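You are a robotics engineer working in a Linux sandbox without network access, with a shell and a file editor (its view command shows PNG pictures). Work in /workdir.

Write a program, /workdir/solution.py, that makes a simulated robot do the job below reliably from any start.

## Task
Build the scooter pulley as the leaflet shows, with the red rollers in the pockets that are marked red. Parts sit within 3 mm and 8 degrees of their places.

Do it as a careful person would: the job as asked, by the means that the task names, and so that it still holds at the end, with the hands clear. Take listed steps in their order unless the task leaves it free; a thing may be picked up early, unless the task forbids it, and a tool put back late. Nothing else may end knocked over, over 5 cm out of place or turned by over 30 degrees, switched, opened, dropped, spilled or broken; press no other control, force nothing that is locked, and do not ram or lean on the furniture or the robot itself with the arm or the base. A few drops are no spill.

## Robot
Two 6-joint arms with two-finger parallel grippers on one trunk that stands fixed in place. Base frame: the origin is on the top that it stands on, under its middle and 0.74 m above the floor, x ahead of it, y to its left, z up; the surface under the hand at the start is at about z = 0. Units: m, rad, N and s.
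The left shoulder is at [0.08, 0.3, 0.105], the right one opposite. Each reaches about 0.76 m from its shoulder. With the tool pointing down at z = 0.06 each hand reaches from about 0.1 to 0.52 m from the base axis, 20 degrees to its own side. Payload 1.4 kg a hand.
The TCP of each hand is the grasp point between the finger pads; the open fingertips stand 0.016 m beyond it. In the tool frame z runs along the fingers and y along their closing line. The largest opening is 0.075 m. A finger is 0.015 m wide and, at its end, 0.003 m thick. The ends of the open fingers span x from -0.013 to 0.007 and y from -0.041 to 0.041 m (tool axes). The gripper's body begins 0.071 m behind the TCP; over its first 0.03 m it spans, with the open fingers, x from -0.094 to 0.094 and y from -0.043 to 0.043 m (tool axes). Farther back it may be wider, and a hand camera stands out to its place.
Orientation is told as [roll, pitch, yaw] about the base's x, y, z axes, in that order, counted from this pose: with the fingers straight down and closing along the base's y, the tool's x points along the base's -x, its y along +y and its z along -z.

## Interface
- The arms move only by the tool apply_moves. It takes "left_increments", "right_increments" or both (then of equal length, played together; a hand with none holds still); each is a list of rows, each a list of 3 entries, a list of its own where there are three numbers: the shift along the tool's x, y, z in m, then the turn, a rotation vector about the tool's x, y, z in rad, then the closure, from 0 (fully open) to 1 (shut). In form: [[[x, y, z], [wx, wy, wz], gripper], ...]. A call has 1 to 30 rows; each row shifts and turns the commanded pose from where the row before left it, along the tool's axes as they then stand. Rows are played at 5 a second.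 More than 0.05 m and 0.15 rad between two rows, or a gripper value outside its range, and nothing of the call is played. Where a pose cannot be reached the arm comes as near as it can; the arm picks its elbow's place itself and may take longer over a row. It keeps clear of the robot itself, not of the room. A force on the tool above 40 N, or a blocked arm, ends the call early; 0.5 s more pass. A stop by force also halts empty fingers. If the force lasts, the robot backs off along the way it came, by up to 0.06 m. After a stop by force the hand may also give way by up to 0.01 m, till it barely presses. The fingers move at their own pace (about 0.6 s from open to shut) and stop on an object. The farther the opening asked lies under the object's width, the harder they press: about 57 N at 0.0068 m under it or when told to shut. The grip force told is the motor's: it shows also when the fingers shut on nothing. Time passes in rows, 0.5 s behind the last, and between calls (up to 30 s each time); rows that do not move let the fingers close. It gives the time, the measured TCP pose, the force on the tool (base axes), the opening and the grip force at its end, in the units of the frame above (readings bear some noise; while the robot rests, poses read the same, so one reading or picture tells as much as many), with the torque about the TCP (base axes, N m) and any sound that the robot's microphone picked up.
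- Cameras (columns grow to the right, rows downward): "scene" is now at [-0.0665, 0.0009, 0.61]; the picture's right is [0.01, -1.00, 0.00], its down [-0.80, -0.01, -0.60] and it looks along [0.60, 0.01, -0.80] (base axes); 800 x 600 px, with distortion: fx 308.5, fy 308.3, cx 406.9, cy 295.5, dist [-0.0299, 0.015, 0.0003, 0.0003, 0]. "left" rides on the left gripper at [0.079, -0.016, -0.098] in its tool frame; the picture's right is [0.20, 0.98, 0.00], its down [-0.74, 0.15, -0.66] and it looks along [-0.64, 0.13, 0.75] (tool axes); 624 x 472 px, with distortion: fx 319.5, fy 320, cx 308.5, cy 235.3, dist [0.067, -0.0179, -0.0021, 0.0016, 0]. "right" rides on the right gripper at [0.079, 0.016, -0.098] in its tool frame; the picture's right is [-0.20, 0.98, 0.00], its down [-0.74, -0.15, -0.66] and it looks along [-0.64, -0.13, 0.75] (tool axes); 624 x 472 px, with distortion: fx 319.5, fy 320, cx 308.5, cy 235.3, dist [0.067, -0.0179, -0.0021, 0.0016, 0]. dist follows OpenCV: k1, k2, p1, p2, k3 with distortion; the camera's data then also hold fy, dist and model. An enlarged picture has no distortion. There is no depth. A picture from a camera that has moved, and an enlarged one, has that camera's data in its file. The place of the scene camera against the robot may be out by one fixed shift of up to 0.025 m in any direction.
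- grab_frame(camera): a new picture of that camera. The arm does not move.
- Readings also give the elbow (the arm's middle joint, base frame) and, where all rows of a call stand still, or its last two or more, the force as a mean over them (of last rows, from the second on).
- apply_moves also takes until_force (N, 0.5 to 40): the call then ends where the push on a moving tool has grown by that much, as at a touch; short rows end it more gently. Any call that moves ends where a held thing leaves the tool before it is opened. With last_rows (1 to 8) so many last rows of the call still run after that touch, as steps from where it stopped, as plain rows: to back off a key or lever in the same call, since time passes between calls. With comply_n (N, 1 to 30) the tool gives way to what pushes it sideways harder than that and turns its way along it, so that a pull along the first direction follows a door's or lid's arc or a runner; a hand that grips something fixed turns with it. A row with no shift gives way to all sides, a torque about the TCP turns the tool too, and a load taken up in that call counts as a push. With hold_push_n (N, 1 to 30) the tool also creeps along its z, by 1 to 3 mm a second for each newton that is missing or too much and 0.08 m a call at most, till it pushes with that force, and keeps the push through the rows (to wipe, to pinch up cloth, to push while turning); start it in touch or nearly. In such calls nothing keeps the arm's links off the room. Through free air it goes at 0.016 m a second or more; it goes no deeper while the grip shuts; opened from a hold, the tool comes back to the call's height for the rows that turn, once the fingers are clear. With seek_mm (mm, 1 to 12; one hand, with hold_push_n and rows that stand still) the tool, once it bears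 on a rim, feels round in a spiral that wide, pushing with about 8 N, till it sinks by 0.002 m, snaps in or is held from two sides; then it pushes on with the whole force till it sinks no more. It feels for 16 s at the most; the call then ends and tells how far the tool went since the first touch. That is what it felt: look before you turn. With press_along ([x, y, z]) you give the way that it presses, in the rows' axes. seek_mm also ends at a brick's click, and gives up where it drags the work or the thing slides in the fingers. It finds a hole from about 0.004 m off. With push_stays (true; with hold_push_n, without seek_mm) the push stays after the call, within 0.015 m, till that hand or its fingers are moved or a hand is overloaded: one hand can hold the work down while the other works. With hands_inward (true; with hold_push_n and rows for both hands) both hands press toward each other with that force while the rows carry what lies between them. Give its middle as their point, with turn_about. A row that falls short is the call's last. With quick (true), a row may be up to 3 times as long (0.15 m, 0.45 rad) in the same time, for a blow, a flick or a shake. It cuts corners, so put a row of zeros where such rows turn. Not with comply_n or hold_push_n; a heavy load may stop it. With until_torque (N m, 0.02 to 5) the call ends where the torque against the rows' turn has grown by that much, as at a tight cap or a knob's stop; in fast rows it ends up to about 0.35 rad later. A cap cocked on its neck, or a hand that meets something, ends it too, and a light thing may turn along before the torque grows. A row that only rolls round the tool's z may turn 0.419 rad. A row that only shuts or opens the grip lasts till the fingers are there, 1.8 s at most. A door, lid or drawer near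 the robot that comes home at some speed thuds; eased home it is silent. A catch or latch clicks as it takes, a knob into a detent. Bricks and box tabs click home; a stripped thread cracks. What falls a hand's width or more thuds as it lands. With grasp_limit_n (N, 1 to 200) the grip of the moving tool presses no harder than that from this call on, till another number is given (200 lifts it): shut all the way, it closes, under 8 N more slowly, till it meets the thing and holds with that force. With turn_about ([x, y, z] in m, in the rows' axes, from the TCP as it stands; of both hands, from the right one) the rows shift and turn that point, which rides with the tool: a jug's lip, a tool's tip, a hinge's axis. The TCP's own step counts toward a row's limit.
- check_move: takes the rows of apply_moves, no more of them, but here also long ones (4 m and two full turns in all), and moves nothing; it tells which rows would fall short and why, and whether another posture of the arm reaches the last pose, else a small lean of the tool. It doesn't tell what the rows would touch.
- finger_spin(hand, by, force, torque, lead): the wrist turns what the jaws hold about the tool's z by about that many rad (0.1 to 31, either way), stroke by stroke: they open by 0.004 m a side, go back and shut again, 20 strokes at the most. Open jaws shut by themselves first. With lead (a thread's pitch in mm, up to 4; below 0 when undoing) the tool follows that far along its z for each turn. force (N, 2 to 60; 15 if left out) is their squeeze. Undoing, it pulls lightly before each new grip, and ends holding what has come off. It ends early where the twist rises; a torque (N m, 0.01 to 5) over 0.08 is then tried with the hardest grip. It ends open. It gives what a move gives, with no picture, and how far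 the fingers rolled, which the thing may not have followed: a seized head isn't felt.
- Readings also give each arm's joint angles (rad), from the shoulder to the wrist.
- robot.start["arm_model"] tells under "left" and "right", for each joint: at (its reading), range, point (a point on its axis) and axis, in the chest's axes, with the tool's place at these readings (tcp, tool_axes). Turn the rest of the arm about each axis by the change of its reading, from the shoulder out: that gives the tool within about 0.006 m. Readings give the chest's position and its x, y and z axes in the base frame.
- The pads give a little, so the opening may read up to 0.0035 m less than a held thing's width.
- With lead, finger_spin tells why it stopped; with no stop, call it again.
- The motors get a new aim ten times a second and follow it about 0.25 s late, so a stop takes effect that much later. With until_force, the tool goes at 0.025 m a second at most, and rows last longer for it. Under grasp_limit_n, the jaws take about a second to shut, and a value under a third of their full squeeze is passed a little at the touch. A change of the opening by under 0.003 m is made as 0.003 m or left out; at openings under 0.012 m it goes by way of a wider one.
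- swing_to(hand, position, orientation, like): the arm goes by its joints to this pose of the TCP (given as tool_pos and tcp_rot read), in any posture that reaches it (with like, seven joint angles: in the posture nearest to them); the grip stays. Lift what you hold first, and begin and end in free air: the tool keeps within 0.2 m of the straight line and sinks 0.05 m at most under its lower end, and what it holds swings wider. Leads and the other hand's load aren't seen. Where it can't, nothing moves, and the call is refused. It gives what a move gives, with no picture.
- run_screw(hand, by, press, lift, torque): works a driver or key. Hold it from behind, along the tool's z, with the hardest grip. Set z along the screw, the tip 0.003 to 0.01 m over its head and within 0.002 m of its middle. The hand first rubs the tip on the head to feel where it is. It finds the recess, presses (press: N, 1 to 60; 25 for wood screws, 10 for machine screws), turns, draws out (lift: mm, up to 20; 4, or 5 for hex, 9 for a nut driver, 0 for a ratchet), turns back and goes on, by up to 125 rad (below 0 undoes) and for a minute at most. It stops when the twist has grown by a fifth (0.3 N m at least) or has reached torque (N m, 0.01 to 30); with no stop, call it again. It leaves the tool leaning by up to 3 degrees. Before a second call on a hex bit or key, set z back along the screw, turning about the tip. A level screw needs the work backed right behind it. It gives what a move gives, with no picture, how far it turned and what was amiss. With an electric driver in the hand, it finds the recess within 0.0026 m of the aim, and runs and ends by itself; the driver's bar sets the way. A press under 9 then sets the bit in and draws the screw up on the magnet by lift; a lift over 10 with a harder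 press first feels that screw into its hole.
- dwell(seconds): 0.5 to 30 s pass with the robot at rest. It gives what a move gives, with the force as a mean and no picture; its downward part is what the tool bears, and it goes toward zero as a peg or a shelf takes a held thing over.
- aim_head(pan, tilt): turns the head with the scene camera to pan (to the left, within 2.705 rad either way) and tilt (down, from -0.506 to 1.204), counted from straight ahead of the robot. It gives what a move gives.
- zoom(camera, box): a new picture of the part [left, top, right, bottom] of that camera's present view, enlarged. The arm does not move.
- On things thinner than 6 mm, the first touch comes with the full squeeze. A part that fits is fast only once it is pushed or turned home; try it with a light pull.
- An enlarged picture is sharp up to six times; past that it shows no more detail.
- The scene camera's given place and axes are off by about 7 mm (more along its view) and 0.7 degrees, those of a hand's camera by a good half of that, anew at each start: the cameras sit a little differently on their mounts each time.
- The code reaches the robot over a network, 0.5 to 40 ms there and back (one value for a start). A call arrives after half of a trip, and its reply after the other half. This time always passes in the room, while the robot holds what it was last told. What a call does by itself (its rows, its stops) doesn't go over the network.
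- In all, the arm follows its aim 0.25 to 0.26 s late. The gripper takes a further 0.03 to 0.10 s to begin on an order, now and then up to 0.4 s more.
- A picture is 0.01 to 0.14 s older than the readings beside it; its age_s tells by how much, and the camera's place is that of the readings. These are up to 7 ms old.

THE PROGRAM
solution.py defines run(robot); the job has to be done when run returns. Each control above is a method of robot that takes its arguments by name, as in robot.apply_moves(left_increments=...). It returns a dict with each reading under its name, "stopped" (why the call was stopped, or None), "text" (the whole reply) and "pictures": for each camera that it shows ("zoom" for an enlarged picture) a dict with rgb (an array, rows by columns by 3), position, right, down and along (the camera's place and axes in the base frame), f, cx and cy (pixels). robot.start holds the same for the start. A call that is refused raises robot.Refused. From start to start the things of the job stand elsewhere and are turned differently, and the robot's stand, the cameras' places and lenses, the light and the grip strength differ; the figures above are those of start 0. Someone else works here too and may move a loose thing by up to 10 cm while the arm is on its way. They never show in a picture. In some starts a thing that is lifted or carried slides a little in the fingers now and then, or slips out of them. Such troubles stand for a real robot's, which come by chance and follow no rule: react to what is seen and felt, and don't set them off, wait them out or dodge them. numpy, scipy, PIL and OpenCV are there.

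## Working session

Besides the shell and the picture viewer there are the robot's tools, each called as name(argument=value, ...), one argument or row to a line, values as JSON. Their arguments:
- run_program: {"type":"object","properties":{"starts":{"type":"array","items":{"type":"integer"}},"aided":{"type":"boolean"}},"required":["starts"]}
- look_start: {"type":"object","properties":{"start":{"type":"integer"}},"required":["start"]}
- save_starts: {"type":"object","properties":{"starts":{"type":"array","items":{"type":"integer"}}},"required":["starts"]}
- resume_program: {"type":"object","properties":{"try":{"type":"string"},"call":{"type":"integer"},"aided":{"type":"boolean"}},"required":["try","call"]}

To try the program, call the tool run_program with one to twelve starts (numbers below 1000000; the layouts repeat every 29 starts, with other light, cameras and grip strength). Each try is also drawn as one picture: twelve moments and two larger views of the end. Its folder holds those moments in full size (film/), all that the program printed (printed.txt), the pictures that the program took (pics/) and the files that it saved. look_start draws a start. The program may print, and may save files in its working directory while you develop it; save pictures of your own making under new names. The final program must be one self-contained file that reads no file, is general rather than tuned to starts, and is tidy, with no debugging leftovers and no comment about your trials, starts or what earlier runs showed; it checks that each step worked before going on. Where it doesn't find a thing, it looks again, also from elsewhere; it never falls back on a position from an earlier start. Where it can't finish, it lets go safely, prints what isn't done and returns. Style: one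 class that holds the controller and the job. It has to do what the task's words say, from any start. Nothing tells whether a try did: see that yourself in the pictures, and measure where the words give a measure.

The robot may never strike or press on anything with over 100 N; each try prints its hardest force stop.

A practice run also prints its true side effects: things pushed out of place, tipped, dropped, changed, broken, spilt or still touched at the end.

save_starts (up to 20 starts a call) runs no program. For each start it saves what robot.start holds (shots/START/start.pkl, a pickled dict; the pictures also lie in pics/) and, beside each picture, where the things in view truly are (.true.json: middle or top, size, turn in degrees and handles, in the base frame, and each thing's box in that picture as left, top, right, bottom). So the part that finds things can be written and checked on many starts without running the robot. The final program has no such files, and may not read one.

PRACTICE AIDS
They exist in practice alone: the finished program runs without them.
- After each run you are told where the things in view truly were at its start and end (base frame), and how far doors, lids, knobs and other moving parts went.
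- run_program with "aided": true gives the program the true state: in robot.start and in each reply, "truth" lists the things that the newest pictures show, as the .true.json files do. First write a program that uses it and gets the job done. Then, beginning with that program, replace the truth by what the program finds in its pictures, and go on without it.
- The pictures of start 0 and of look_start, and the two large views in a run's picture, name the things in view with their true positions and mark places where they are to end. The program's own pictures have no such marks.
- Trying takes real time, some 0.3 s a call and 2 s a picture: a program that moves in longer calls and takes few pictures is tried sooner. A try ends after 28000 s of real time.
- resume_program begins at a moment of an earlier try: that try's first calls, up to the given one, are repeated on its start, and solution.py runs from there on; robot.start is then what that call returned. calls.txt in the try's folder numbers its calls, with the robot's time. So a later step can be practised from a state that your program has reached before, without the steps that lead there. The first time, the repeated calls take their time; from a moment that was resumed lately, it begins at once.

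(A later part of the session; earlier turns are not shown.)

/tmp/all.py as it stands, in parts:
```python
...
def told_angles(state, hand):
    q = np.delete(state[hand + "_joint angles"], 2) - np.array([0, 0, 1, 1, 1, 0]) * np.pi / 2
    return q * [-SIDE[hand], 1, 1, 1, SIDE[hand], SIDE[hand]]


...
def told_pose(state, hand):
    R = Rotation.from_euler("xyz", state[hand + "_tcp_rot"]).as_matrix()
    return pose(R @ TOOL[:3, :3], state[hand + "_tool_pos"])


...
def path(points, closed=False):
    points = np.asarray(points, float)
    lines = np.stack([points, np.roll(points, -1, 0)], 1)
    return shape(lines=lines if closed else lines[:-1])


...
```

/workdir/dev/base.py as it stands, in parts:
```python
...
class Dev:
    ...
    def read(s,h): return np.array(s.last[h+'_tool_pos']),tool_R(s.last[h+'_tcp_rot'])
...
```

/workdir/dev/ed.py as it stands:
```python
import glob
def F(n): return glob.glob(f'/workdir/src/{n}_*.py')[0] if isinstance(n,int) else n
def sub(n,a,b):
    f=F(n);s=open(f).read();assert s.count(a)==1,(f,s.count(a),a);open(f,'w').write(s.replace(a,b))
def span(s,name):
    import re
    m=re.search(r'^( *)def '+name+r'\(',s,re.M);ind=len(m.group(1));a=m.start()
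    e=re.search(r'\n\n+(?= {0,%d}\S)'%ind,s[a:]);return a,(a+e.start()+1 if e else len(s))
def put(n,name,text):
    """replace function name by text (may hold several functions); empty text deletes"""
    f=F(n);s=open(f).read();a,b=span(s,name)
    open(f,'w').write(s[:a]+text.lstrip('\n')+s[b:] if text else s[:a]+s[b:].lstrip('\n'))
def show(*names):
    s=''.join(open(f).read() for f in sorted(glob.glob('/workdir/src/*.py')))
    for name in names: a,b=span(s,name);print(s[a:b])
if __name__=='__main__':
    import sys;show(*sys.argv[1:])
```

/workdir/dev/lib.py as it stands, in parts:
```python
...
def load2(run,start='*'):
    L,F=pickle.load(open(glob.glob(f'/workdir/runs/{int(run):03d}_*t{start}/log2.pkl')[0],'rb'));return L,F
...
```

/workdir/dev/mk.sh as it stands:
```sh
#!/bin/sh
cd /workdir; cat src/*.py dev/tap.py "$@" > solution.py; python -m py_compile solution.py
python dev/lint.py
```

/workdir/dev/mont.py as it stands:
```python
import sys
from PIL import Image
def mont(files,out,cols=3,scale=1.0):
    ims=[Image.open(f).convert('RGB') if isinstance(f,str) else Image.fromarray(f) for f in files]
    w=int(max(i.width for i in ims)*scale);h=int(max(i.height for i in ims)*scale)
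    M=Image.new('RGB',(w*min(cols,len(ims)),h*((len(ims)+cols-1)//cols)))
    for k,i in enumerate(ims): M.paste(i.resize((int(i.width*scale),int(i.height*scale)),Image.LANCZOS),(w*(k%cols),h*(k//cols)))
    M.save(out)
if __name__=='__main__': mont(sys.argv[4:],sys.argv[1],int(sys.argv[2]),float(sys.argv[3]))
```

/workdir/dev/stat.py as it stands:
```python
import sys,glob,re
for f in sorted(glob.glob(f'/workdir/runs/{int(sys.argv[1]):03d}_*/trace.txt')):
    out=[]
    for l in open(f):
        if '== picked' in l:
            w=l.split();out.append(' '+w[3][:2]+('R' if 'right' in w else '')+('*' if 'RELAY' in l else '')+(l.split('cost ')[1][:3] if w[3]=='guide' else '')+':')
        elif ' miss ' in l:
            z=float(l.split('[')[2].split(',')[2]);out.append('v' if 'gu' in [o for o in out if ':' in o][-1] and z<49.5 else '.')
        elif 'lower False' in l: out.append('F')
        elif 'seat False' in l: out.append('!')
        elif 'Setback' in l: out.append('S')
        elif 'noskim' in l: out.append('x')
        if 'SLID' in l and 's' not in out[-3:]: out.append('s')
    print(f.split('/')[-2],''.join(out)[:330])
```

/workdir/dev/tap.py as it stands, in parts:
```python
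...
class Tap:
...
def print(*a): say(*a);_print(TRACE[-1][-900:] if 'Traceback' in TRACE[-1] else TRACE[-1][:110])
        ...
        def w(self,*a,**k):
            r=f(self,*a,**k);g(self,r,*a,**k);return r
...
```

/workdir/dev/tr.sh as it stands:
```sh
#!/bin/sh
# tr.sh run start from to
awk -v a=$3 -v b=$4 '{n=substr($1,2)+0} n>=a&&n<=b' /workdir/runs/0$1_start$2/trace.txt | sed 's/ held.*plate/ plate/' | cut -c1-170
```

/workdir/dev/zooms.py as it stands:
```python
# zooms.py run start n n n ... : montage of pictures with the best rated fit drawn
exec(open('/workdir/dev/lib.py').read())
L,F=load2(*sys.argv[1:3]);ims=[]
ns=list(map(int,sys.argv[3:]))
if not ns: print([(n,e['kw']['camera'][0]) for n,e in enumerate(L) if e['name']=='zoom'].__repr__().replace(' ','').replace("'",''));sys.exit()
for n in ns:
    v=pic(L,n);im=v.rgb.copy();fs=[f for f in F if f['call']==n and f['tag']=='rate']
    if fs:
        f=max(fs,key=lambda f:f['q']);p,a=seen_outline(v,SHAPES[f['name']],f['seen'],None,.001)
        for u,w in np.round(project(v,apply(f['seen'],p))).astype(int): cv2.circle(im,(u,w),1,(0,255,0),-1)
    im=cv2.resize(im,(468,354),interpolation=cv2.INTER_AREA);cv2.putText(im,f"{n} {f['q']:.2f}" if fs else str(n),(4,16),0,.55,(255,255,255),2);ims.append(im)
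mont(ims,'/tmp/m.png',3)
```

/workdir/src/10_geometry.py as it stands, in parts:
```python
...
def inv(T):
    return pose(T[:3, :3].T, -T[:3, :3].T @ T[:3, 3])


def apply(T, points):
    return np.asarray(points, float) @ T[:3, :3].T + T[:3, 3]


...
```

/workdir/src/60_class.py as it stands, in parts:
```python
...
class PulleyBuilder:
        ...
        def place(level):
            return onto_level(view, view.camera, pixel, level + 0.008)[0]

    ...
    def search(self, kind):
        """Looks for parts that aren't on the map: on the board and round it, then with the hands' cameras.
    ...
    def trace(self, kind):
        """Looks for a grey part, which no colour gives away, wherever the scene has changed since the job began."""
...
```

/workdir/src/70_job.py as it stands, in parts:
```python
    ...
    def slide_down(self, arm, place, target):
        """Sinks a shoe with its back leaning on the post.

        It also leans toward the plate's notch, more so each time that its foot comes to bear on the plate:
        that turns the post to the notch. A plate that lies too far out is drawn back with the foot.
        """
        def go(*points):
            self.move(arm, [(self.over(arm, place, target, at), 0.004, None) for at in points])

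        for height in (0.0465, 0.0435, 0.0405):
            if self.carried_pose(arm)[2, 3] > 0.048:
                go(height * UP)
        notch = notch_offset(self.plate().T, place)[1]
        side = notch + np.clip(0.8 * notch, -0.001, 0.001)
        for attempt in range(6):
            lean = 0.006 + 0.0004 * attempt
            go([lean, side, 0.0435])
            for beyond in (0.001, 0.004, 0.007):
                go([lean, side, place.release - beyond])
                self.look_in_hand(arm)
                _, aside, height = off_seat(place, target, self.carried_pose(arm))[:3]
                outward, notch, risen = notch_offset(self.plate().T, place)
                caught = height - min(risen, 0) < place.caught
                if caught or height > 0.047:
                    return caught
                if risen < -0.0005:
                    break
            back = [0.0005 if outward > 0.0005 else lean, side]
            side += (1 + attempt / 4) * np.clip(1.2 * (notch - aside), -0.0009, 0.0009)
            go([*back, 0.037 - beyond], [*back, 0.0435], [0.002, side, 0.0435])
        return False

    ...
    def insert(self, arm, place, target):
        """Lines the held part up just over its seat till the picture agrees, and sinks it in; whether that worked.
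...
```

```bash
cd /workdir; python dev/verdict.py 37; python dev/stat.py 37; cat dev/track.py; grep -h -B3 -A6 "no longer" runs/037_start1{19,20,21,23,25}/trace.txt | grep -v miss | cut -c1-170
```

```text
037_start116 OK worst 1.2 mm 1 deg sheave turned 0.0 force 6 []
037_start117 OK worst 1.5 mm 2 deg sheave turned -1.0 force 7 []
037_start118 OK worst 1.3 mm 2 deg sheave turned 0.0 force 6 []
037_start119 OK worst 1.6 mm 1 deg sheave turned -1.0 force 5 []
037_start120 OK worst 1.1 mm 1 deg sheave turned -2.0 force 7 []
037_start121 OK worst 1.6 mm 1 deg sheave turned -1.0 force 6 []
037_start122 OK worst 1.7 mm 2 deg sheave turned -1.0 force 7 []
037_start123 OK worst 1.2 mm 2 deg sheave turned 6.0 force 7 []
037_start124 OK worst 1.4 mm 2 deg sheave turned 0.0 force 6 []
037_start125 OK worst 1.4 mm 1 deg sheave turned -1.0 force 8 []
037_start126 OK worst 1.5 mm 2 deg sheave turned -2.0 force 11 []
037_start127 OK worst 1.6 mm 1 deg sheave turned -3.0 force 7 []
037_start116  bo:... re:.... re:..... re:xx.... ye:.... ye:..... ye:... ra:...... gu0.7:...v gu0.5:..v gu*4.8: gu0.5:..vv
037_start117  boR:.... reR:... reR:... re:x.... yeR*: yeR:..... yeR*:xx yeR:x... yeR*:xx ye:......F.....F......F... raR*:x raR:... gu2.5:...v guR7.3:.s.vvsvvvsvF.s.vvsvvvsvvFS raR:.s...s guR0.3:..v guR0.7:...vv
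037_start118  bo:.... re:... re:.... re:... ye:.... ye:... ye:.... ra:... gu0.6:...vvvv gu0.2:...v gu1.0:..v
037_start119 S bo:.... re:.... re:... re:... ye:... ye:.... ye:... ra:S ra:S ra:....... gu0.5:..vs gu1.3:..v gu*4.6: gu0.6:...vvv
037_start120  bo:....S re:... re:... re:..s.. ye:.... ye:... ye:.... ra:...... gu0.4:..v gu1.6:...v gu13.:...vvvvv
037_start121  bo:... re:...S re:..... re:... ye:... ye:... ye:... ra:.......... gu0.5:..v gu2.1:..vv gu*7.3: gu0.4:..v
037_start122  bo:.... re:... re:... re:.... ye:... ye:... ye:.... ra:.s...s. gu0.5:..v gu0.4:..vvvv gu0.4:..v
037_start123  bo:.... re:.... re:.... re:... ye:... ye:....S ye:... ra:S ra:....s gu0.6:...v gu1.8:..vvvvvv gu*4.6: gu0.4:..vvvvvv
037_start124  bo:..... re:... re:... re:.... ye:... ye:... ye:... ra:...s. gu0.4:...vv gu0.9:..vv gu1.4:..vvvvv
037_start125  bo:... re:...S re:... re:... ye:... ye:... ye:... ra:...... gu0.1:..vvvvvv gu0.4:..v gu0.6:...v
037_start126  bo:... re:... re:.... re:... ye:.... ye:.... ye:.....F.. ra:..... gu0.4:...v gu0.4:..vs gu0.5:..vvvv
037_start127  bo:.... re:... re:..... re:.... ye:... ye:... ye:... ra:..... gu0.4:...vv gu0.1:..v gu0.6:..vvvv
# track.py run start word from to : true places of the things with that word in their name, when they change
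exec(open('/workdir/dev/lib.py').read())
L,F=load2(*sys.argv[1:3]);seen=set()
for n in range(int(sys.argv[4]),min(int(sys.argv[5]),len(L))):
    for x in (L[n]['r'] or {}).get('truth') or []:
        k=(x['name'],*x['centre'],x['yaw'],x['tilt'])
        if any(w in x['name'] for w in sys.argv[3].split(',')) and k not in seen: seen.add(k);print(n,L[n]['name'],*k)
[9] survey ram0.00 red0.00 red0.00 red0.00 yel0.00 yel0.00 yel0.00 gui0.00 gui0.00 gui0.00 bos0.00
[38] sight bos0.59[-139.6,100.6,14.8]/99
[42] Setback: the boss is no longer where it was seen
[48] survey ram0.00 red0.00 red0.00 red0.00 yel0.00 yel0.00 yel0.00 gui0.00 gui0.00 gui0.00 bos0.00
[52] sight bos0.84[-157.7,146.7,15.1]/1
[54] == picked boss left  cost 0.51 gap 22.9 at [-5.3,0.0,18.3] t 116.0
--
[52]   lower True [0.3,-0.1,28.2,0.2,-0.6,-0.3] [0.4, 0.7, -1.0]
[57]   seat True [-0.1,-0.1,15.0,0.1,-0.1,0.0] 0.76 [0.78 0.81 0.79 0.76] 
[61] Setback: the red roller is no longer where it was seen
[69] survey yel0.00 ram0.00 red0.00 red0.00 red0.00 yel0.00 yel0.00 gui0.00 gui0.00 gui0.00
[75] sight red0.92[-147.0,-124.0,7.8]/90
[77] == picked red roller left  cost 0.57 gap 13.2 at [-2.5,-0.0,14.0] t 154.4
--
[69]   lower True [-0.1,0.2,25.5,0.1,-0.0,-0.1] [-0.2, -0.1, 1.5]
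[74]   seat True [-2.7,-0.3,18.6,0.9,-0.0,-2.1] 0.71 [0.66 0.57 0.63 0.67] 
[78] Setback: the red roller is no longer where it was seen
[84] survey ram0.00 red0.00 red0.00 yel0.00 yel0.00 yel0.00 gui0.00 gui0.00 gui0.00
[89] sight red0.93[-6.7,141.4,8.2]/90
[91] == picked red roller left  cost 0.69 gap 13.1 at [-4.3,0.0,13.5] t 163.7
--
[155]   lower True [-0.2,0.1,25.1,-0.1,0.1,-0.1] [-1.3, 0.4, 3.7]
[160]   seat True [-2.3,-0.0,18.9,-1.1,0.0,2.2] 0.76 [0.8  0.81 0.78 0.76] 
[164] Setback: the yellow roller is no longer where it was seen
[170] survey ram0.00 yel0.00 gui0.00 gui0.00 gui0.00
[175] sight yel0.93[247.3,-254.1,11.0]/90
[179] == picked yellow roller left  cost 1.38 gap 12.9 at [-2.8,0.0,14.9] t 305.9
--
[64]   lower True [0.4,-0.6,27.4,0.0,-0.1,0.1] [2.2, -1.1, 3.4]
[69]   seat True [-3.1,0.1,17.7,1.4,-0.0,-1.7] 0.68 [0.7  0.61 0.61 0.62] 
[73] Setback: the red roller is no longer where it was seen
[80] survey yel0.00 ram0.00 red0.00 red0.00 yel0.00 gui0.00 gui0.00 gui0.00
[86] sight red0.90[-178.1,-173.8,9.7]/90
[88] == picked red roller left  cost 0.52 gap 13.0 at [-3.2,0.0,14.2] t 173.1
```

```bash
cd /workdir; grep -n "picked\|sight\|Setback" runs/037_start117/trace.txt | tail -16 | cut -c1-150; sh dev/tr.sh 37 117 455 540 | cut -c1-150; grep  "picked\|sight\|Setback" runs/037_start120/trace.txt | tail -4 | cut -c1-150
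```

```text
101:[346] sight ram0.69[70.3,-236.4,8.5]/0
102:[350] == picked ramp plate right RELAY cost 3.61 gap 2.8 at [-8.9,-0.0,47.2] t 574.2
104:[363] sight ram0.69[-145.7,187.1,1.5]/0
105:[367] sight ram0.71[-145.9,185.6,1.3]/1
106:[369] == picked ramp plate right  cost 0.49 gap 25.2 at [-5.2,0.0,21.7] t 613.4
113:[412] sight gui0.85[-198.9,241.6,4.6]/0
114:[415] == picked guide shoe left  cost 2.55 gap 15.0 at [-6.2,0.0,18.2] t 674.9
123:[465] sight gui0.86[-13.3,-144.0,2.1]/1
124:[467] == picked guide shoe right  cost 7.38 gap 15.0 at [-3.7,-0.0,17.2] t 750.2
144:[539] Setback: the guide shoe does not go into its seat
145:[543] sight ram0.58[-0.8,0.1,31.2]/1
146:[548] == picked ramp plate right  cost 0.6 gap 25.2 at [-6.2,-0.0,24.1] t 916.1
154:[591] sight gui0.88[-67.2,69.6,7.6]/0
155:[593] == picked guide shoe right  cost 0.33 gap 15.0 at [-5.2,-0.0,16.3] t 974.9
163:[643] sight gui0.85[-192.7,30.0,8.4]/0
164:[646] == picked guide shoe right  cost 0.79 gap 15.0 at [-6.1,0.0,19.1] t 1046.5
[458] search gui0.00[-10.5,-143.2,5.0]/1
[465] sight gui0.86[-13.3,-144.0,2.1]/1
[467] == picked guide shoe right  cost 7.38 gap 15.0 at [-3.7,-0.0,17.2] t 750.2
[471]   miss [3.4,-0.4,70.7,0.2,-0.9,0.5] q 0.71 0.78 plate [-0.3,0.1,28.4,0.1,0.0,-0.2] notch [0.3,0.1,-0.0]
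[473]   miss [-0.0,-0.2,50.9,-0.2,0.9,-0.1] q 0.7 0.73 plate [-0.3,0.0,28.3,0.1,0.0,-0.3] notch [0.2,0.0,-0.1]
[477]   miss [3.6,0.1,36.5,0.1,0.9,-0.0] q 0.65 0.76 plate [-0.3,0.1,28.8,-1.6,-0.9,0.1] notch [0.3,0.3,-1.0]
[481]   miss [3.3,0.3,36.4,-0.2,1.0,0.0] q 0.66 0.72 plate [-0.3,0.1,28.8,-1.6,-0.8,0.2] notch [0.2,0.3,-1.0]
[485]   miss [3.1,0.5,36.2,-0.1,0.8,-0.0] q 0.65 0.74 plate [-0.2,0.0,28.8,-1.8,-0.8,0.5] notch [0.1,0.6,-1.1]
[489]   miss [3.0,0.5,36.2,-0.1,1.3,-0.1] q 0.66 0.77 plate [-0.3,-0.0,28.8,-1.7,-0.8,-0.1] notch [0.1,0.2,-1.0]
[493]   miss [3.0,0.4,37.7,-0.0,1.1,-0.2] q 0.66 0.8 plate [-0.2,-0.1,28.8,-1.6,-1.3,-0.3] notch [0.0,-0.0,-1.2]
[497]   miss [3.0,0.4,36.1,-0.0,1.4,-0.1] q 0.66 0.76 plate [-0.3,-0.2,29.0,-2.1,-1.1,-0.3] notch [-0.1,0.1,-1.2]
[498]   lower False [2.1,-1.5,42.1,0.1,-0.1,0.2] [-2.2, -0.9, 0.1]
[502]   miss [-1.2,-1.3,53.8,0.5,0.5,0.6] q 0.7 0.79 plate [-0.2,-0.3,28.3,0.1,0.1,-0.3] notch [-0.2,0.1,-0.1]
[504]   miss [-0.5,-0.5,53.1,-0.1,0.1,0.0] q 0.7 0.76 plate [-0.2,-0.4,28.3,0.1,0.0,-0.4] notch [-0.2,0.1,-0.1]
[509]   miss [3.9,-0.2,38.3,0.1,0.1,0.3] q 0.66 0.77 plate [-0.4,-0.2,28.8,-1.6,-0.8,-0.1] notch [-0.0,0.4,-1.0]
[513]   miss [3.5,0.6,35.4,-0.3,0.9,0.3] q 0.62 0.73 plate [-0.3,-0.3,30.0,-4.1,-2.4,0.2] notch [-0.3,0.5,-1.8]
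[517]   miss [3.0,0.4,37.8,-0.2,0.7,-0.9] q 0.68 0.76 plate [-0.1,-0.3,28.8,-1.6,-1.3,-0.7] notch [-0.2,-0.2,-1.2]
[521]   miss [2.9,0.4,37.6,0.1,1.1,-0.1] q 0.67 0.76 plate [-0.1,-0.3,28.8,-1.7,-1.4,-0.7] notch [-0.3,-0.3,-1.3]
[525]   miss [3.6,-0.2,37.5,0.0,1.0,0.1] q 0.65 0.75 plate [-0.1,-0.3,28.4,0.1,-0.0,-0.4] notch [-0.2,-0.0,-0.0]
[527]   miss [4.1,-0.2,36.5,0.3,1.0,-0.0] q 0.65 0.75 plate [-0.1,-0.3,28.8,-1.6,-1.0,-0.4] notch [-0.2,-0.0,-1.0]
[531]   miss [4.3,-0.2,36.8,0.0,0.7,0.1] q 0.66 0.73 plate [-0.2,-0.3,28.7,-1.3,-0.9,-0.3] notch [-0.2,0.1,-0.9]
[532]   lower False [2.0,1.6,42.4,0.1,-0.1,-0.1] [-1.3, -1.8, -0.5]
[539] Setback: the guide shoe does not go into its seat
[275] == picked guide shoe left  cost 1.61 gap 15.1 at [-5.4,0.0,16.4] t 483.6
[296] sight gui0.70[114.5,-109.0,8.3]/0
[300] sight gui0.90[116.9,-107.3,7.9]/1
[303] == picked guide shoe left  cost 13.37 gap 15.1 at [-4.8,0.0,16.4] t 538.9
```

```bash
cd /workdir; awk '{n=substr($1,2)+0} n>=467&&n<=532' runs/037_start117/trace.txt | sed 's/plate.*//' | cut -c1-130; python dev/track.py 037 117 shoe,plate 470 533 | head -40; python dev/zooms.py 037 117 465 471 477 485 493 513
```

```text
[467] == picked guide shoe right  cost 7.38 gap 15.0 at [-3.7,-0.0,17.2] t 750.2
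[471]   miss [3.4,-0.4,70.7,0.2,-0.9,0.5] q 0.71 0.78 held [-2.7,-0.1,-4.2,-0.3,0.9,-0.1] SLID 
[473]   miss [-0.0,-0.2,50.9,-0.2,0.9,-0.1] q 0.7 0.73 held [-3.0,-0.1,-3.8,-0.4,-0.3,-0.1] SLID 
[477]   miss [3.6,0.1,36.5,0.1,0.9,-0.0] q 0.65 0.76 held [-2.6,-0.0,-4.4,-0.3,-0.4,-0.1] SLID 
[481]   miss [3.3,0.3,36.4,-0.2,1.0,0.0] q 0.66 0.72 held [-2.8,-0.0,-4.1,-0.5,-0.5,-0.0] SLID 
[485]   miss [3.1,0.5,36.2,-0.1,0.8,-0.0] q 0.65 0.74 held [-2.9,-0.0,-3.9,-0.5,-0.3,-0.0] SLID 
[489]   miss [3.0,0.5,36.2,-0.1,1.3,-0.1] q 0.66 0.77 held [-2.9,-0.0,-3.9,-0.5,-0.3,0.0] SLID 
[493]   miss [3.0,0.4,37.7,-0.0,1.1,-0.2] q 0.66 0.8 held [-2.9,-0.0,-3.9,-0.4,0.0,0.0] SLID 
[497]   miss [3.0,0.4,36.1,-0.0,1.4,-0.1] q 0.66 0.76 held [-2.9,-0.0,-3.9,-0.4,-0.3,0.0] SLID 
[498]   lower False [2.1,-1.5,42.1,0.1,-0.1,0.2] [-2.2, -0.9, 0.1]
[502]   miss [-1.2,-1.3,53.8,0.5,0.5,0.6] q 0.7 0.79 held [-3.1,-0.2,-3.7,-0.3,-0.5,-0.1] SLID 
[504]   miss [-0.5,-0.5,53.1,-0.1,0.1,0.0] q 0.7 0.76 held [-3.0,-0.2,-3.7,-0.4,-0.5,-0.1] SLID 
[509]   miss [3.9,-0.2,38.3,0.1,0.1,0.3] q 0.66 0.77 held [-2.4,-0.1,-4.6,-0.3,0.2,-0.2] SLID 
[513]   miss [3.5,0.6,35.4,-0.3,0.9,0.3] q 0.62 0.73 held [-2.6,-0.1,-4.3,-0.6,-0.4,-0.2] SLID 
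[517]   miss [3.0,0.4,37.8,-0.2,0.7,-0.9] q 0.68 0.76 held [-2.9,-0.0,-3.9,-0.5,-0.1,0.0] SLID 
[521]   miss [2.9,0.4,37.6,0.1,1.1,-0.1] q 0.67 0.76 held [-3.0,-0.0,-3.9,-0.4,-0.4,-0.0] SLID 
[525]   miss [3.6,-0.2,37.5,0.0,1.0,0.1] q 0.65 0.75 held [-2.6,-0.0,-4.4,-0.5,-0.2,-0.1] SLID 
[527]   miss [4.1,-0.2,36.5,0.3,1.0,-0.0] q 0.65 0.75 held [-2.2,-0.1,-4.8,-0.2,-0.2,-0.2] SLID 
[531]   miss [4.3,-0.2,36.8,0.0,0.7,0.1] q 0.66 0.73 held [-2.1,-0.1,-5.0,-0.3,-0.1,-0.2] SLID 
[532]   lower False [2.0,1.6,42.4,0.1,-0.1,-0.1] [-1.3, -1.8, -0.5]
470 swing_to ramp plate 0.506 -0.059 0.051 178.0 0
470 swing_to guide shoe 0.381 -0.204 0.023 -97.0 0
470 swing_to guide shoe 0.47 -0.078 0.086 -152.0 0
470 swing_to guide shoe 0.507 -0.018 0.049 88.0 0
472 apply_moves guide shoe 0.473 -0.076 0.066 -152.0 1
474 apply_moves guide shoe 0.472 -0.077 0.06 -152.0 0
475 apply_moves guide shoe 0.47 -0.078 0.058 -152.0 0
476 apply_moves ramp plate 0.506 -0.059 0.051 178.0 2
476 apply_moves guide shoe 0.47 -0.078 0.051 -152.0 1
476 apply_moves guide shoe 0.507 -0.018 0.05 88.0 2
478 apply_moves guide shoe 0.471 -0.078 0.057 -152.0 0
482 apply_moves guide shoe 0.471 -0.078 0.056 -152.0 0
484 apply_moves ramp plate 0.506 -0.059 0.051 178.0 3
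484 apply_moves guide shoe 0.507 -0.018 0.05 88.0 3
486 apply_moves guide shoe 0.508 -0.018 0.049 88.0 0
487 apply_moves guide shoe 0.47 -0.078 0.056 -152.0 1
490 apply_moves guide shoe 0.471 -0.078 0.058 -152.0 0
491 apply_moves guide shoe 0.47 -0.079 0.057 -152.0 1
492 apply_moves guide shoe 0.47 -0.078 0.053 -152.0 1
494 apply_moves guide shoe 0.471 -0.078 0.057 -152.0 1
495 apply_moves guide shoe 0.47 -0.079 0.058 -152.0 1
498 apply_moves guide shoe 0.471 -0.077 0.057 -152.0 0
499 apply_moves guide shoe 0.471 -0.074 0.067 -152.0 0
500 apply_moves guide shoe 0.472 -0.075 0.067 -152.0 0
501 apply_moves guide shoe 0.473 -0.075 0.069 -152.0 1
503 apply_moves guide shoe 0.472 -0.076 0.068 -152.0 0
505 apply_moves guide shoe 0.472 -0.076 0.064 -152.0 0
506 apply_moves guide shoe 0.471 -0.077 0.058 -152.0 1
507 apply_moves guide shoe 0.47 -0.078 0.06 -152.0 0
510 apply_moves guide shoe 0.471 -0.078 0.058 -152.0 1
512 apply_moves ramp plate 0.506 -0.06 0.052 178.0 5
512 apply_moves guide shoe 0.47 -0.078 0.05 -152.0 1
512 apply_moves guide shoe 0.507 -0.018 0.052 88.0 5
514 apply_moves guide shoe 0.472 -0.078 0.058 -153.0 0
515 apply_moves guide shoe 0.47 -0.079 0.058 -153.0 0
516 apply_moves guide shoe 0.47 -0.079 0.053 -153.0 1
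520 apply_moves guide shoe 0.47 -0.079 0.053 -152.0 1
522 apply_moves guide shoe 0.47 -0.078 0.057 -152.0 0
523 apply_moves guide shoe 0.47 -0.078 0.059 -152.0 1
524 apply_moves guide shoe 0.47 -0.078 0.052 -152.0 1
```

View /tmp/m.png

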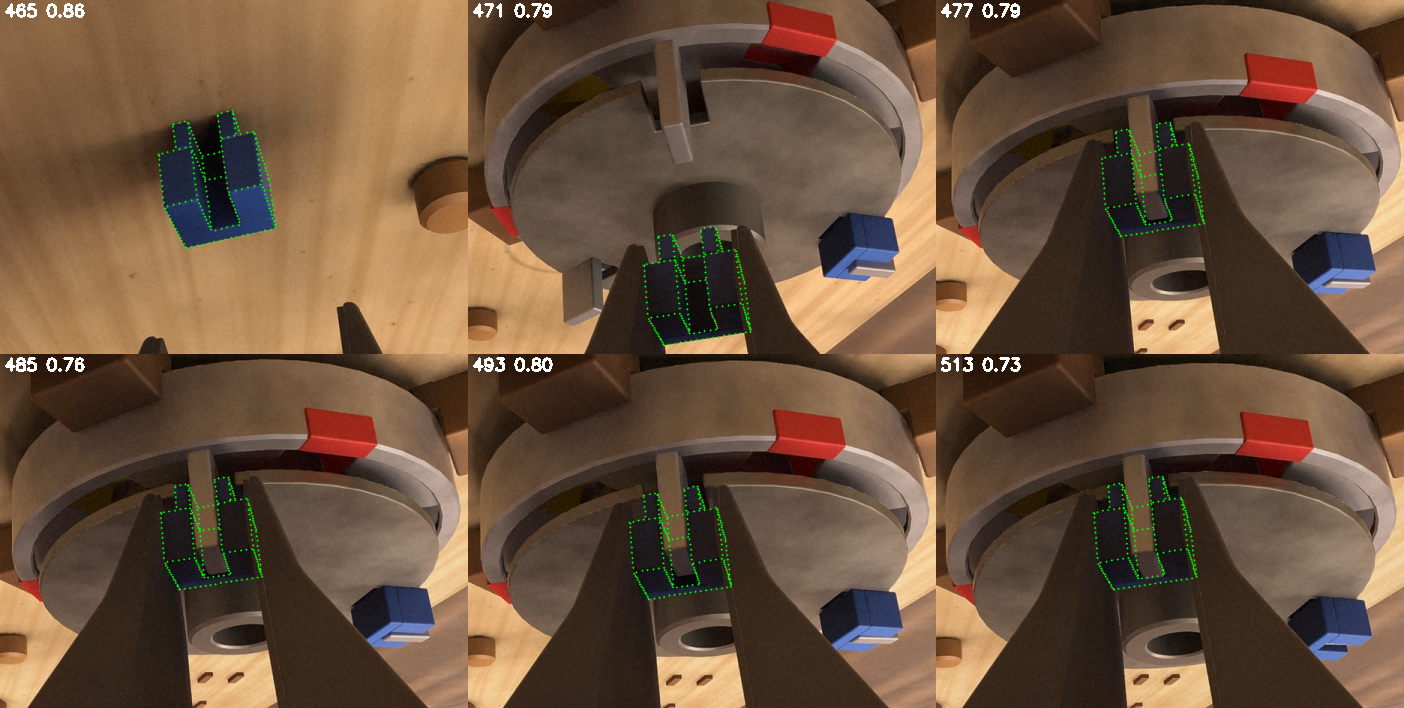

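```bash
cd /workdir; cat > /tmp/a.py <<'E'
exec(open('/workdir/dev/lib.py').read())
L,F=load2('037','117')
for n in range(459,473):
    r=L[n]['r']
    if 'right_tool_pos' in r:
        T=told_pose(r,'right');q=told_angles(r,'right')
        s=[np.array(x['centre']) for x in r.get('truth',[]) if 'shoe' in x['name']]
        s=min(s,key=lambda c:np.linalg.norm(c-T[:3,3]))
        print(n,L[n]['name'],T[:3,3],q.round(3),apply(inv(T),s)*1e3,r['right_contact_force'],r['right_finger_gap'])
fs=[f for f in F if f['call']==465]
for f in fs: print(round(f['q'],2),(f['camera']@f['seen'])[:3,3]*1e3,f['seen'][:3,3]*1e3)
E
python /tmp/a.py
```

```text
459 apply_moves [ 0.2787 -0.2055  0.1326] [ 0.401 -0.319  0.495 -0.56   0.011 -0.003] [-46.9863 -39.7199 136.7272] [-0.5, 0.0, -0.3] 0.0703
460 apply_moves [ 0.2787 -0.2054  0.1326] [ 0.401 -0.319  0.495 -0.56   0.011 -0.003] [-46.9506 -39.812  136.7116] [0.2, 0.5, 0.3] 0.0703
461 swing_to [ 0.2787 -0.2055  0.1326] [ 0.401 -0.319  0.495 -0.56   0.011 -0.003] [-46.9863 -39.7199 136.7272] [-0.3, 0.1, 0.7] 0.0703
462 apply_moves [ 0.6135 -0.1391  0.1219] [ 0.286  0.78  -0.704 -0.779 -0.033 -0.075] [62.6883 -7.5735 76.317 ] [-3.2, -0.6, -1.0] 0.0276
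463 swing_to [ 0.6135 -0.1387  0.1231] [ 0.288  0.78  -0.707 -0.777 -0.033 -0.075] [63.6749 -8.0655 77.0377] [1.1, 1.2, 0.5] 0.0276
464 apply_moves [ 0.614  -0.141   0.0713] [ 0.284  0.888 -0.74  -0.752 -0.033 -0.072] [26.3005 -3.9815 40.4762] [-4.6, -1.3, -1.1] 0.0276
466 apply_moves [ 0.6113 -0.1428  0.0421] [ 0.283  0.956 -0.77  -0.728 -0.029 -0.042] [ 6.1559 -2.1641 18.5947] [0.0, 0.3, 2.2] 0.0276
467 apply_moves [ 0.6117 -0.1426  0.0425] [ 0.283  0.955 -0.768 -0.73  -0.028 -0.044] [ 6.7498 -2.3138 18.7026] [3.1, 1.2, 1.4] 0.015
468 apply_moves [ 0.4221 -0.0898  0.0832] [ 0.522  0.25   0.187 -0.978  0.025  0.056] [ 5.0077 -8.2569 18.2985] [-1.5, -1.3, -0.2] 0.015
469 apply_moves [ 0.4623 -0.0757  0.1032] [ 0.504  0.398 -0.091 -0.852  0.03   0.07 ] [ 5.0317 -5.9502 18.3056] [-2.6, -1.5, -0.8] 0.015
470 swing_to [ 0.4617 -0.0749  0.1039] [ 0.506  0.398 -0.093 -0.848  0.028  0.068] [ 4.8323 -6.9202 18.1016] [-0.3, 0.8, 0.5] 0.015
472 apply_moves [ 0.465  -0.0741  0.084 ] [ 0.504  0.408 -0.025 -0.937  0.028  0.058] [ 4.6472 -5.8055 18.3387] [-1.6, 1.2, -0.1] 0.015
0.86 [ 605.7494 -141.9153   18.3078] [ -5.7937 -46.2388 145.6629]
0.86 [ 605.7447 -141.9158   18.3096] [ -5.7943 -46.2385 145.6579]
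0.85 [ 605.7441 -141.9148   18.3108] [ -5.7932 -46.2377 145.6569]
0.85 [ 605.5125 -141.9142   18.4719] [ -5.7859 -46.1554 145.3871]
0.85 [ 605.519  -141.9146   18.4673] [ -5.7865 -46.1577 145.3947]
0.85 [ 605.5108 -141.9133   18.4745] [ -5.7848 -46.1536 145.3847]
0.85 [ 605.5792 -141.9087   18.4274] [ -5.7821 -46.178  145.4642]
0.85 [ 605.5716 -141.9084   18.4346] [ -5.7814 -46.1736 145.4547]
0.66 [ 605.3109 -141.8924   18.6627] [ -5.7527 -46.0387 145.1366]
0.5 [ 604.1744 -141.8074   19.6472] [ -5.6131 -45.4623 143.7522]
0.57 [ 599.9792 -141.7034   23.7398] [ -5.2534 -42.8749 138.5047]
0.56 [ 600.0153 -141.6997   23.7149] [ -5.2507 -42.888  138.5467]
0.43 [ 605.171  -142.1346   18.9436] [ -5.9677 -45.7851 144.9207]
0.53 [ 604.1877 -142.0816   19.5585] [ -5.8947 -45.5077 143.7957]
0.53 [ 600.0114 -141.7225   23.5522] [ -5.2923 -43.0401 138.593 ]
0.45 [ 603.3016 -140.3627   21.5453] [ -4.0059 -44.1136 142.3206]
0.53 [ 601.6173 -141.7361   22.1347] [ -5.3868 -43.8929 140.5558]
0.53 [ 600.5186 -141.7298   23.2376] [ -5.3098 -43.1833 139.1723]
0.42 [ 597.8086 -141.7785   22.6997] [ -5.5595 -44.5039 136.7579]
0.48 [ 603.088  -140.3893   21.651 ] [ -4.0311 -44.0749 142.0853]
0.49 [ 603.0807 -140.39     21.6503] [ -4.0322 -44.0777 142.0786]
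0.48 [ 606.5758 -141.9865   17.7055] [ -5.8915 -46.5495 146.6349]
0.31 [ 602.2417 -143.704    21.2525] [ -7.4087 -44.2908 141.4471]
0.41 [ 607.1702 -140.3944   18.1468] [ -4.2305 -46.1528 147.0438]
```

```bash
cd /workdir; cat > dev/t_held.py <<'E'
import glob,re,sys,numpy as np
R={}
for f in sorted(sum([glob.glob(f'/workdir/runs/{int(r):03d}_*/trace.txt') for r in sys.argv[1:]],[])):
    cur=None
    for l in open(f):
        if '== picked' in l: w=l.split();cur=(w[3] if w[3] not in('red','yellow') else 'roller',f.split('/')[-2][:3]+'/'+f.split('start')[1].split('/')[0],w[0],'right' in w,eval(l.split(' at ')[1].split(' t ')[0]),float(l.split('cost ')[1].split()[0])) if 'RELAY' not in l else None;k=0
        elif ' miss ' in l and cur:
            k+=1
            if k==2: R.setdefault(cur[0],[]).append((eval(re.search(r'held (\S+)',l).group(1))[:3],)+cur[1:]);cur=None
for k,v in R.items():
    d=np.array([x[0] for x in v]);perp=d@[.8,0,.59];al=d@[-.59,0,.8]
    print(k,len(d),'perp %.1f sd %.1f along %.1f sd %.1f'%(perp.mean(),perp.std(),al.mean(),al.std()))
    for i in np.argsort(-abs(perp))[:7]: print('   ',round(perp[i],1),*v[i])
E
python dev/t_held.py 35 36 37
```

```text
boss 36 perp -0.9 sd 1.1 along -0.5 sd 1.1
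    -3.2 [-2.6, -0.0, -1.9] 035/69 [41] False [-4.2, 0.0, 17.4] 0.45
    -2.9 [-2.7, 0.1, -1.3] 035/74 [51] True [-6.8, -0.0, 21.7] 0.5
    -2.5 [-1.9, 0.1, -1.6] 036/79 [42] False [-5.1, -0.0, 19.1] 0.44
    -2.3 [-2.3, 0.1, -0.8] 037/120 [41] False [-4.4, -0.0, 19.1] 0.44
    -2.1 [-1.8, -0.1, -1.2] 036/82 [41] False [-5.8, -0.0, 19.7] 0.46
    -2.1 [-1.6, -0.1, -1.4] 036/87 [39] False [-5.9, -0.0, 19.5] 0.41
    -2.0 [-0.1, -0.1, -3.2] 037/116 [41] False [-4.6, 0.0, 18.7] 0.4
roller 217 perp -0.3 sd 0.9 along -0.0 sd 0.8
    2.6 [2.4, 0.3, 1.2] 036/79 [187] False [-3.5, 0.0, 15.0] 0.68
    -2.6 [-2.2, 0.1, -1.4] 035/63 [146] False [-3.1, 0.0, 16.6] 0.49
    2.4 [1.5, 0.2, 2.1] 036/112 [225] False [-3.3, -0.0, 13.4] 0.08
    -2.3 [-2.0, -0.2, -1.2] 036/85 [150] False [-3.8, -0.0, 14.7] 0.67
    -2.3 [-2.4, 0.4, -0.6] 037/118 [163] False [-3.9, -0.0, 15.6] 0.53
    -2.1 [-1.8, -0.0, -1.2] 035/73 [146] False [-3.5, 0.0, 15.3] 0.46
    -2.1 [-1.5, 0.1, -1.5] 037/119 [183] False [-3.1, -0.0, 16.2] 0.64
ramp 38 perp -0.9 sd 1.9 along -0.1 sd 1.4
    -4.2 [-3.2, -0.0, -2.8] 035/73 [208] False [-6.1, -0.0, 23.1] 0.51
    -4.1 [-2.8, 0.0, -3.2] 036/90 [211] False [-7.4, -0.0, 23.5] 0.51
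    -3.9 [-2.6, -0.0, -3.1] 036/82 [210] False [-9.2, -0.0, 24.5] 0.7
    -3.5 [-2.4, -0.1, -2.6] 037/124 [203] False [-6.0, -0.0, 23.2] 0.49
    -3.4 [-2.6, -0.0, -2.3] 035/66 [204] False [-6.2, -0.0, 22.5] 0.53
    3.4 [2.2, -0.0, 2.8] 036/89 [219] False [-13.3, -0.0, 23.0] 0.77
    -3.4 [-3.0, -0.1, -1.7] 037/121 [219] False [-7.7, -0.0, 22.2] 0.75
guide 106 perp -0.2 sd 1.1 along -1.6 sd 1.0
    -4.6 [-3.0, -0.1, -3.8] 037/117 [467] True [-3.7, -0.0, 17.2] 7.38
    -2.7 [-1.5, 0.1, -2.6] 036/79 [261] False [-3.9, -0.0, 18.6] 0.43
    -2.6 [-2.4, 0.1, -1.2] 036/78 [306] False [-4.4, -0.0, 17.4] 1.06
    -2.4 [-1.4, 0.1, -2.1] 037/126 [335] False [-4.4, 0.0, 16.3] 0.49
    -2.3 [-1.6, 0.1, -1.7] 037/119 [297] False [-4.3, -0.0, 16.6] 0.59
    -1.9 [-0.4, 0.2, -2.7] 037/120 [275] False [-5.4, 0.0, 16.4] 1.61
    -1.9 [-0.4, 0.2, -2.7] 035/73 [293] False [-5.3, 0.0, 18.2] 0.82
```

```bash
cd /workdir; cat > dev/t_caught.py <<'E'
import glob,re,sys,numpy as np
H=[]
for f in sorted(sum([glob.glob(f'/workdir/runs/{int(r):03d}_*/trace.txt') for r in sys.argv[1:]],[])):
    cur=None
    for l in open(f):
        if '== picked' in l: cur='guide' in l;seq=[]
        elif ' miss ' in l and cur:
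            h=eval(re.search(r'miss (\S+)',l).group(1))[2];r=eval(re.search(r'notch (\S+)',l).group(1))[2]
            if h<46: seq.append((h-min(r,0),r));H.append(seq[-1])
        elif 'lower' in l and cur:
            if len(seq)>3: print(f.split('/')[-2],l.split()[0],' '.join('%.1f%s'%(h,'*'*(r<-.5)) for h,r in seq))
            seq=[]
H=np.array(H)
for t in (0,1): print(np.histogram(H[(H[:,1]<-.5)==t,0],np.arange(33,42.1,.5))[0])
print(np.arange(33,42.1,.5))
E
python dev/t_caught.py 35 36 37
```

```text
035_start64 [361] 39.2* 38.8* 38.9* 38.9* 38.8* 39.1*
035_start67 [399] 38.4* 38.5* 38.5* 38.3* 33.6
035_start68 [351] 38.9* 39.0* 39.2* 39.1* 34.4
036_start79 [344] 38.9* 38.9* 37.8 34.5*
036_start81 [326] 38.9 38.9* 39.2* 38.7* 34.4
036_start85 [719] 40.6* 40.6* 37.4 37.6* 37.5* 37.5* 36.7*
036_start85 [800] 38.8* 39.1* 39.0* 35.0
036_start86 [309] 39.3 39.0 39.7* 41.0* 39.3* 39.0* 38.9 38.7 38.7
036_start86 [332] 39.1 38.9 39.1* 38.9 38.8* 34.0*
037_start117 [498] 37.5* 37.4* 37.3* 37.2* 38.9* 37.3*
037_start117 [532] 39.3* 37.2* 39.0* 38.9* 37.5 37.5* 37.7*
037_start118 [251] 38.8* 38.5* 38.8* 35.0
037_start120 [334] 39.0* 39.1* 39.3* 38.9* 36.0
037_start122 [355] 39.1* 39.0* 39.2* 34.5
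037_start123 [326] 38.9* 38.4* 38.7* 38.5* 38.6* 34.5*
037_start123 [385] 38.4 38.4* 38.4* 38.4* 38.2 35.3
037_start124 [311] 39.4* 39.2* 39.0 39.2* 36.2
037_start125 [333] 39.4* 38.7* 39.4* 38.8* 39.0* 33.3*
037_start126 [377] 39.1* 39.0* 38.8* 35.1
037_start127 [315] 39.0* 38.7* 38.6* 34.0*
[ 2 12 13 24 15  4  5  2  1  2  4  6  4  0  0  0  0  0]
[ 1  4 11  5  3  1  1  2  5  8 10 47 37  6  0  3  1  0]
[33.  33.5 34.  34.5 35.  35.5 36.  36.5 37.  37.5 38.  38.5 39.  39.5
 40.  40.5 41.  41.5 42. ]
```

```bash
cd /workdir; for a in "37 125 305 333" "37 123 298 326" "37 123 358 385" "37 120 312 334" "36 86 275 332"; do echo $a; sh dev/tr.sh $a | grep miss | sed 's/ q [0-9. ]*plate/ P/' | cut -c1-130; done
```

```text
37 125 305 333
[307]   miss [1.0,0.9,67.4,-0.0,-1.4,0.0] P [-0.3,0.0,28.5,0.1,-0.0,0.0] notch [0.1,-0.2,-0.0]
[309]   miss [-0.8,0.4,52.1,-0.3,0.4,0.2] P [-0.2,0.0,28.5,-0.0,0.2,-0.0] notch [0.1,-0.2,0.0]
[313]   miss [2.5,-0.2,38.1,-0.0,2.6,0.9] P [-0.1,-0.0,28.9,2.0,-1.5,0.8] notch [0.0,0.5,-1.3]
[317]   miss [3.7,0.3,36.7,-0.3,-0.9,0.6] P [-0.0,-0.2,30.1,4.1,-3.0,1.4] notch [0.1,1.1,-2.0]
[321]   miss [2.5,-0.1,38.0,-0.2,2.9,0.1] P [-0.1,-0.0,29.0,2.2,-1.6,1.6] notch [0.0,1.0,-1.4]
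[325]   miss [3.6,0.7,36.9,-0.2,-0.9,0.5] P [-0.1,-0.2,29.6,3.5,-2.4,1.8] notch [0.1,1.2,-1.9]
[329]   miss [2.7,0.5,37.6,-0.6,2.4,-0.7] P [-0.2,-0.1,29.0,2.2,-1.5,1.2] notch [0.1,0.7,-1.4]
[333]   miss [4.0,0.7,32.4,-0.7,-0.1,-1.1] P [-0.3,-0.2,28.8,1.7,-0.5,0.1] notch [0.3,-0.1,-0.9]
37 123 298 326
[300]   miss [-1.2,1.4,67.3,-0.9,0.9,0.0] P [0.2,-0.2,28.4,-0.3,-0.2,0.3] notch [0.1,0.5,0.0]
[302]   miss [-0.5,-0.0,52.5,-0.0,0.2,0.0] P [0.2,-0.1,28.4,-0.2,-0.2,0.2] notch [-0.0,0.3,-0.0]
[306]   miss [3.6,-0.0,37.6,0.0,-2.1,0.4] P [0.4,-0.2,28.8,1.7,-1.4,1.1] notch [-0.1,1.2,-1.3]
[310]   miss [3.6,0.6,37.2,0.1,3.1,-0.8] P [0.5,0.1,28.8,1.7,-1.4,0.5] notch [-0.4,0.7,-1.2]
[314]   miss [3.7,0.5,37.5,-0.3,0.4,-1.5] P [0.4,1.0,28.8,2.0,-0.9,0.2] notch [-1.1,-0.1,-1.2]
[318]   miss [3.8,0.6,37.3,0.3,0.8,-0.1] P [0.2,1.1,28.9,2.1,-1.1,0.1] notch [-1.1,-0.3,-1.2]
[322]   miss [3.7,0.4,37.5,0.6,0.8,-0.2] P [0.2,1.1,28.8,1.8,-1.0,-0.0] notch [-1.0,-0.4,-1.1]
[326]   miss [2.5,-0.3,33.3,0.4,-0.9,0.3] P [0.2,1.1,28.7,1.6,-1.2,0.5] notch [-1.0,0.0,-1.2]
37 123 358 385
[361]   miss [0.4,-0.1,53.1,0.0,0.0,0.0] P [0.5,0.9,28.4,0.1,-0.3,0.9] notch [0.5,1.5,0.1]
[365]   miss [3.3,0.1,37.9,-0.5,0.8,-0.7] P [0.5,0.9,28.6,0.1,0.9,0.3] notch [0.5,1.1,-0.5]
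[369]   miss [3.3,0.1,37.7,-0.2,0.7,-2.1] P [0.3,0.1,28.7,-0.4,1.2,-1.9] notch [0.3,-1.2,-0.7]
[373]   miss [3.3,0.1,37.7,-0.5,0.8,-1.7] P [0.3,-0.2,28.7,-0.2,1.3,-3.6] notch [0.2,-2.8,-0.7]
[377]   miss [3.2,0.1,37.6,-0.1,0.9,-1.4] P [0.4,-0.4,28.6,-0.2,1.3,-1.8] notch [0.3,-1.7,-0.8]
[381]   miss [3.2,-0.5,37.7,0.1,1.2,-0.5] P [0.3,-0.4,28.5,-0.1,0.8,-2.1] notch [0.3,-1.9,-0.5]
[385]   miss [3.1,-0.6,35.3,0.1,1.1,1.0] P [0.1,-0.3,28.4,0.2,-0.4,-1.2] notch [0.1,-1.1,0.1]
37 120 312 334
[313]   miss [-0.4,0.7,53.1,-0.1,0.2,0.0] P [0.0,-0.0,28.5,-0.3,-0.0,-0.6] notch [-0.0,-0.4,0.2]
[318]   miss [3.0,-0.2,37.7,0.5,1.2,0.4] P [0.4,0.0,28.8,1.7,-1.4,-0.2] notch [-0.2,0.2,-1.3]
[322]   miss [2.9,-0.3,38.0,-0.1,1.0,0.5] P [0.5,-0.1,28.7,1.3,-1.2,0.6] notch [-0.2,0.9,-1.1]
[326]   miss [2.9,-0.3,38.2,0.2,0.7,0.3] P [0.5,-0.1,28.7,1.4,-1.3,0.9] notch [-0.2,1.1,-1.1]
[330]   miss [3.1,0.4,37.7,-0.9,1.0,0.1] P [0.4,-0.1,28.7,1.4,-1.3,1.0] notch [-0.1,1.2,-1.2]
[334]   miss [3.3,0.5,36.0,-0.8,-0.0,-0.2] P [0.5,0.0,28.4,-0.3,-0.0,0.7] notch [-0.3,0.9,0.0]
36 86 275 332
[275]   miss [1.4,-2.4,67.8,-0.4,0.8,-0.3] P [0.5,0.3,28.6,0.2,0.3,-1.0] notch [0.0,-1.3,0.4]
[277]   miss [-1.2,0.7,52.1,-0.2,-0.0,0.2] P [0.5,0.2,28.5,0.3,-0.1,-0.8] notch [-0.1,-1.1,0.2]
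[282]   miss [3.6,0.1,39.0,0.9,0.4,0.6] P [0.5,-0.0,28.6,-0.5,-0.6,-0.4] notch [-0.3,-0.7,-0.3]
[284]   miss [3.5,0.1,38.6,1.1,0.2,0.2] P [0.4,0.1,28.8,-0.7,-0.8,-0.5] notch [-0.2,-0.7,-0.4]
[286]   miss [3.5,0.1,38.1,1.0,-0.1,0.2] P [0.5,-0.1,29.8,-3.3,-2.6,-0.6] notch [-0.5,-0.8,-1.6]
[290]   miss [3.6,-0.0,38.3,0.2,0.7,1.1] P [-0.2,-0.7,31.3,-6.6,-4.2,-0.0] notch [-0.9,0.5,-2.7]
[294]   miss [3.6,-0.1,38.6,0.2,0.5,1.3] P [-0.4,-0.4,28.6,-1.0,-0.5,1.1] notch [-0.2,1.4,-0.7]
[298]   miss [3.5,0.3,38.4,0.0,-0.0,0.7] P [-0.5,-0.4,28.5,-0.8,-0.4,1.3] notch [-0.1,1.6,-0.6]
[302]   miss [3.6,0.3,38.4,-0.4,0.7,0.4] P [-0.7,-0.3,28.5,-0.7,-0.4,1.4] notch [0.0,1.8,-0.5]
[306]   miss [3.5,0.2,38.3,-0.7,0.4,-0.1] P [-0.7,-0.3,28.6,-0.6,-0.3,1.2] notch [0.1,1.6,-0.4]
[308]   miss [3.5,0.3,38.2,-0.6,0.4,0.2] P [-0.8,-0.2,28.7,-0.8,-0.5,1.2] notch [0.2,1.6,-0.5]
[312]   miss [0.5,0.1,52.5,-0.5,0.2,-0.5] P [-0.7,-0.2,28.5,0.4,0.2,0.3] notch [0.2,1.0,0.3]
[316]   miss [3.5,0.3,38.6,0.1,0.1,0.0] P [-0.8,-0.1,28.6,-0.7,-0.3,0.2] notch [0.3,0.9,-0.5]
[318]   miss [3.5,0.3,38.4,0.1,0.2,0.1] P [-0.8,-0.1,28.6,-0.7,-0.5,0.2] notch [0.4,0.9,-0.5]
[322]   miss [3.6,0.3,38.5,-0.5,0.6,0.3] P [-0.8,-0.0,28.6,-0.9,-0.4,0.2] notch [0.4,0.8,-0.6]
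[326]   miss [3.6,0.3,38.4,-0.5,0.4,0.1] P [-0.8,0.1,28.5,-0.7,-0.3,0.0] notch [0.5,0.7,-0.5]
[328]   miss [3.6,0.3,38.2,-0.4,0.4,0.1] P [-0.8,0.1,28.6,-0.9,-0.5,-0.0] notch [0.5,0.7,-0.6]
[332]   miss [3.5,0.2,33.3,-0.9,0.6,-0.6] P [-0.8,0.2,28.5,-0.7,-0.7,-0.3] notch [0.6,0.4,-0.7]
```

```bash
cd /workdir; python - <<'E'
import sys;sys.path.insert(0,'dev')
from ed import *
sub(70,'''        that turns the post to the notch. A plate that lies too far out is drawn back with the foot.
''','''        that turns the post to the notch. A plate that lies too far out is drawn back with the foot.
        As the fingertips may come to bear before the foot is well in, less depth will do as the attempts go on.
''')
sub(70,'''            lean = 0.006 + 0.0004 * attempt
''','''            lean, leeway = 0.006 + 0.0004 * attempt, 0.0003 * min(attempt, 3)
''')
sub(70,'''min(risen, 0) < place.caught
''','''min(risen, 0) < place.caught + leeway
''')
E
sh dev/mk.sh
```

```text
(no output)
```

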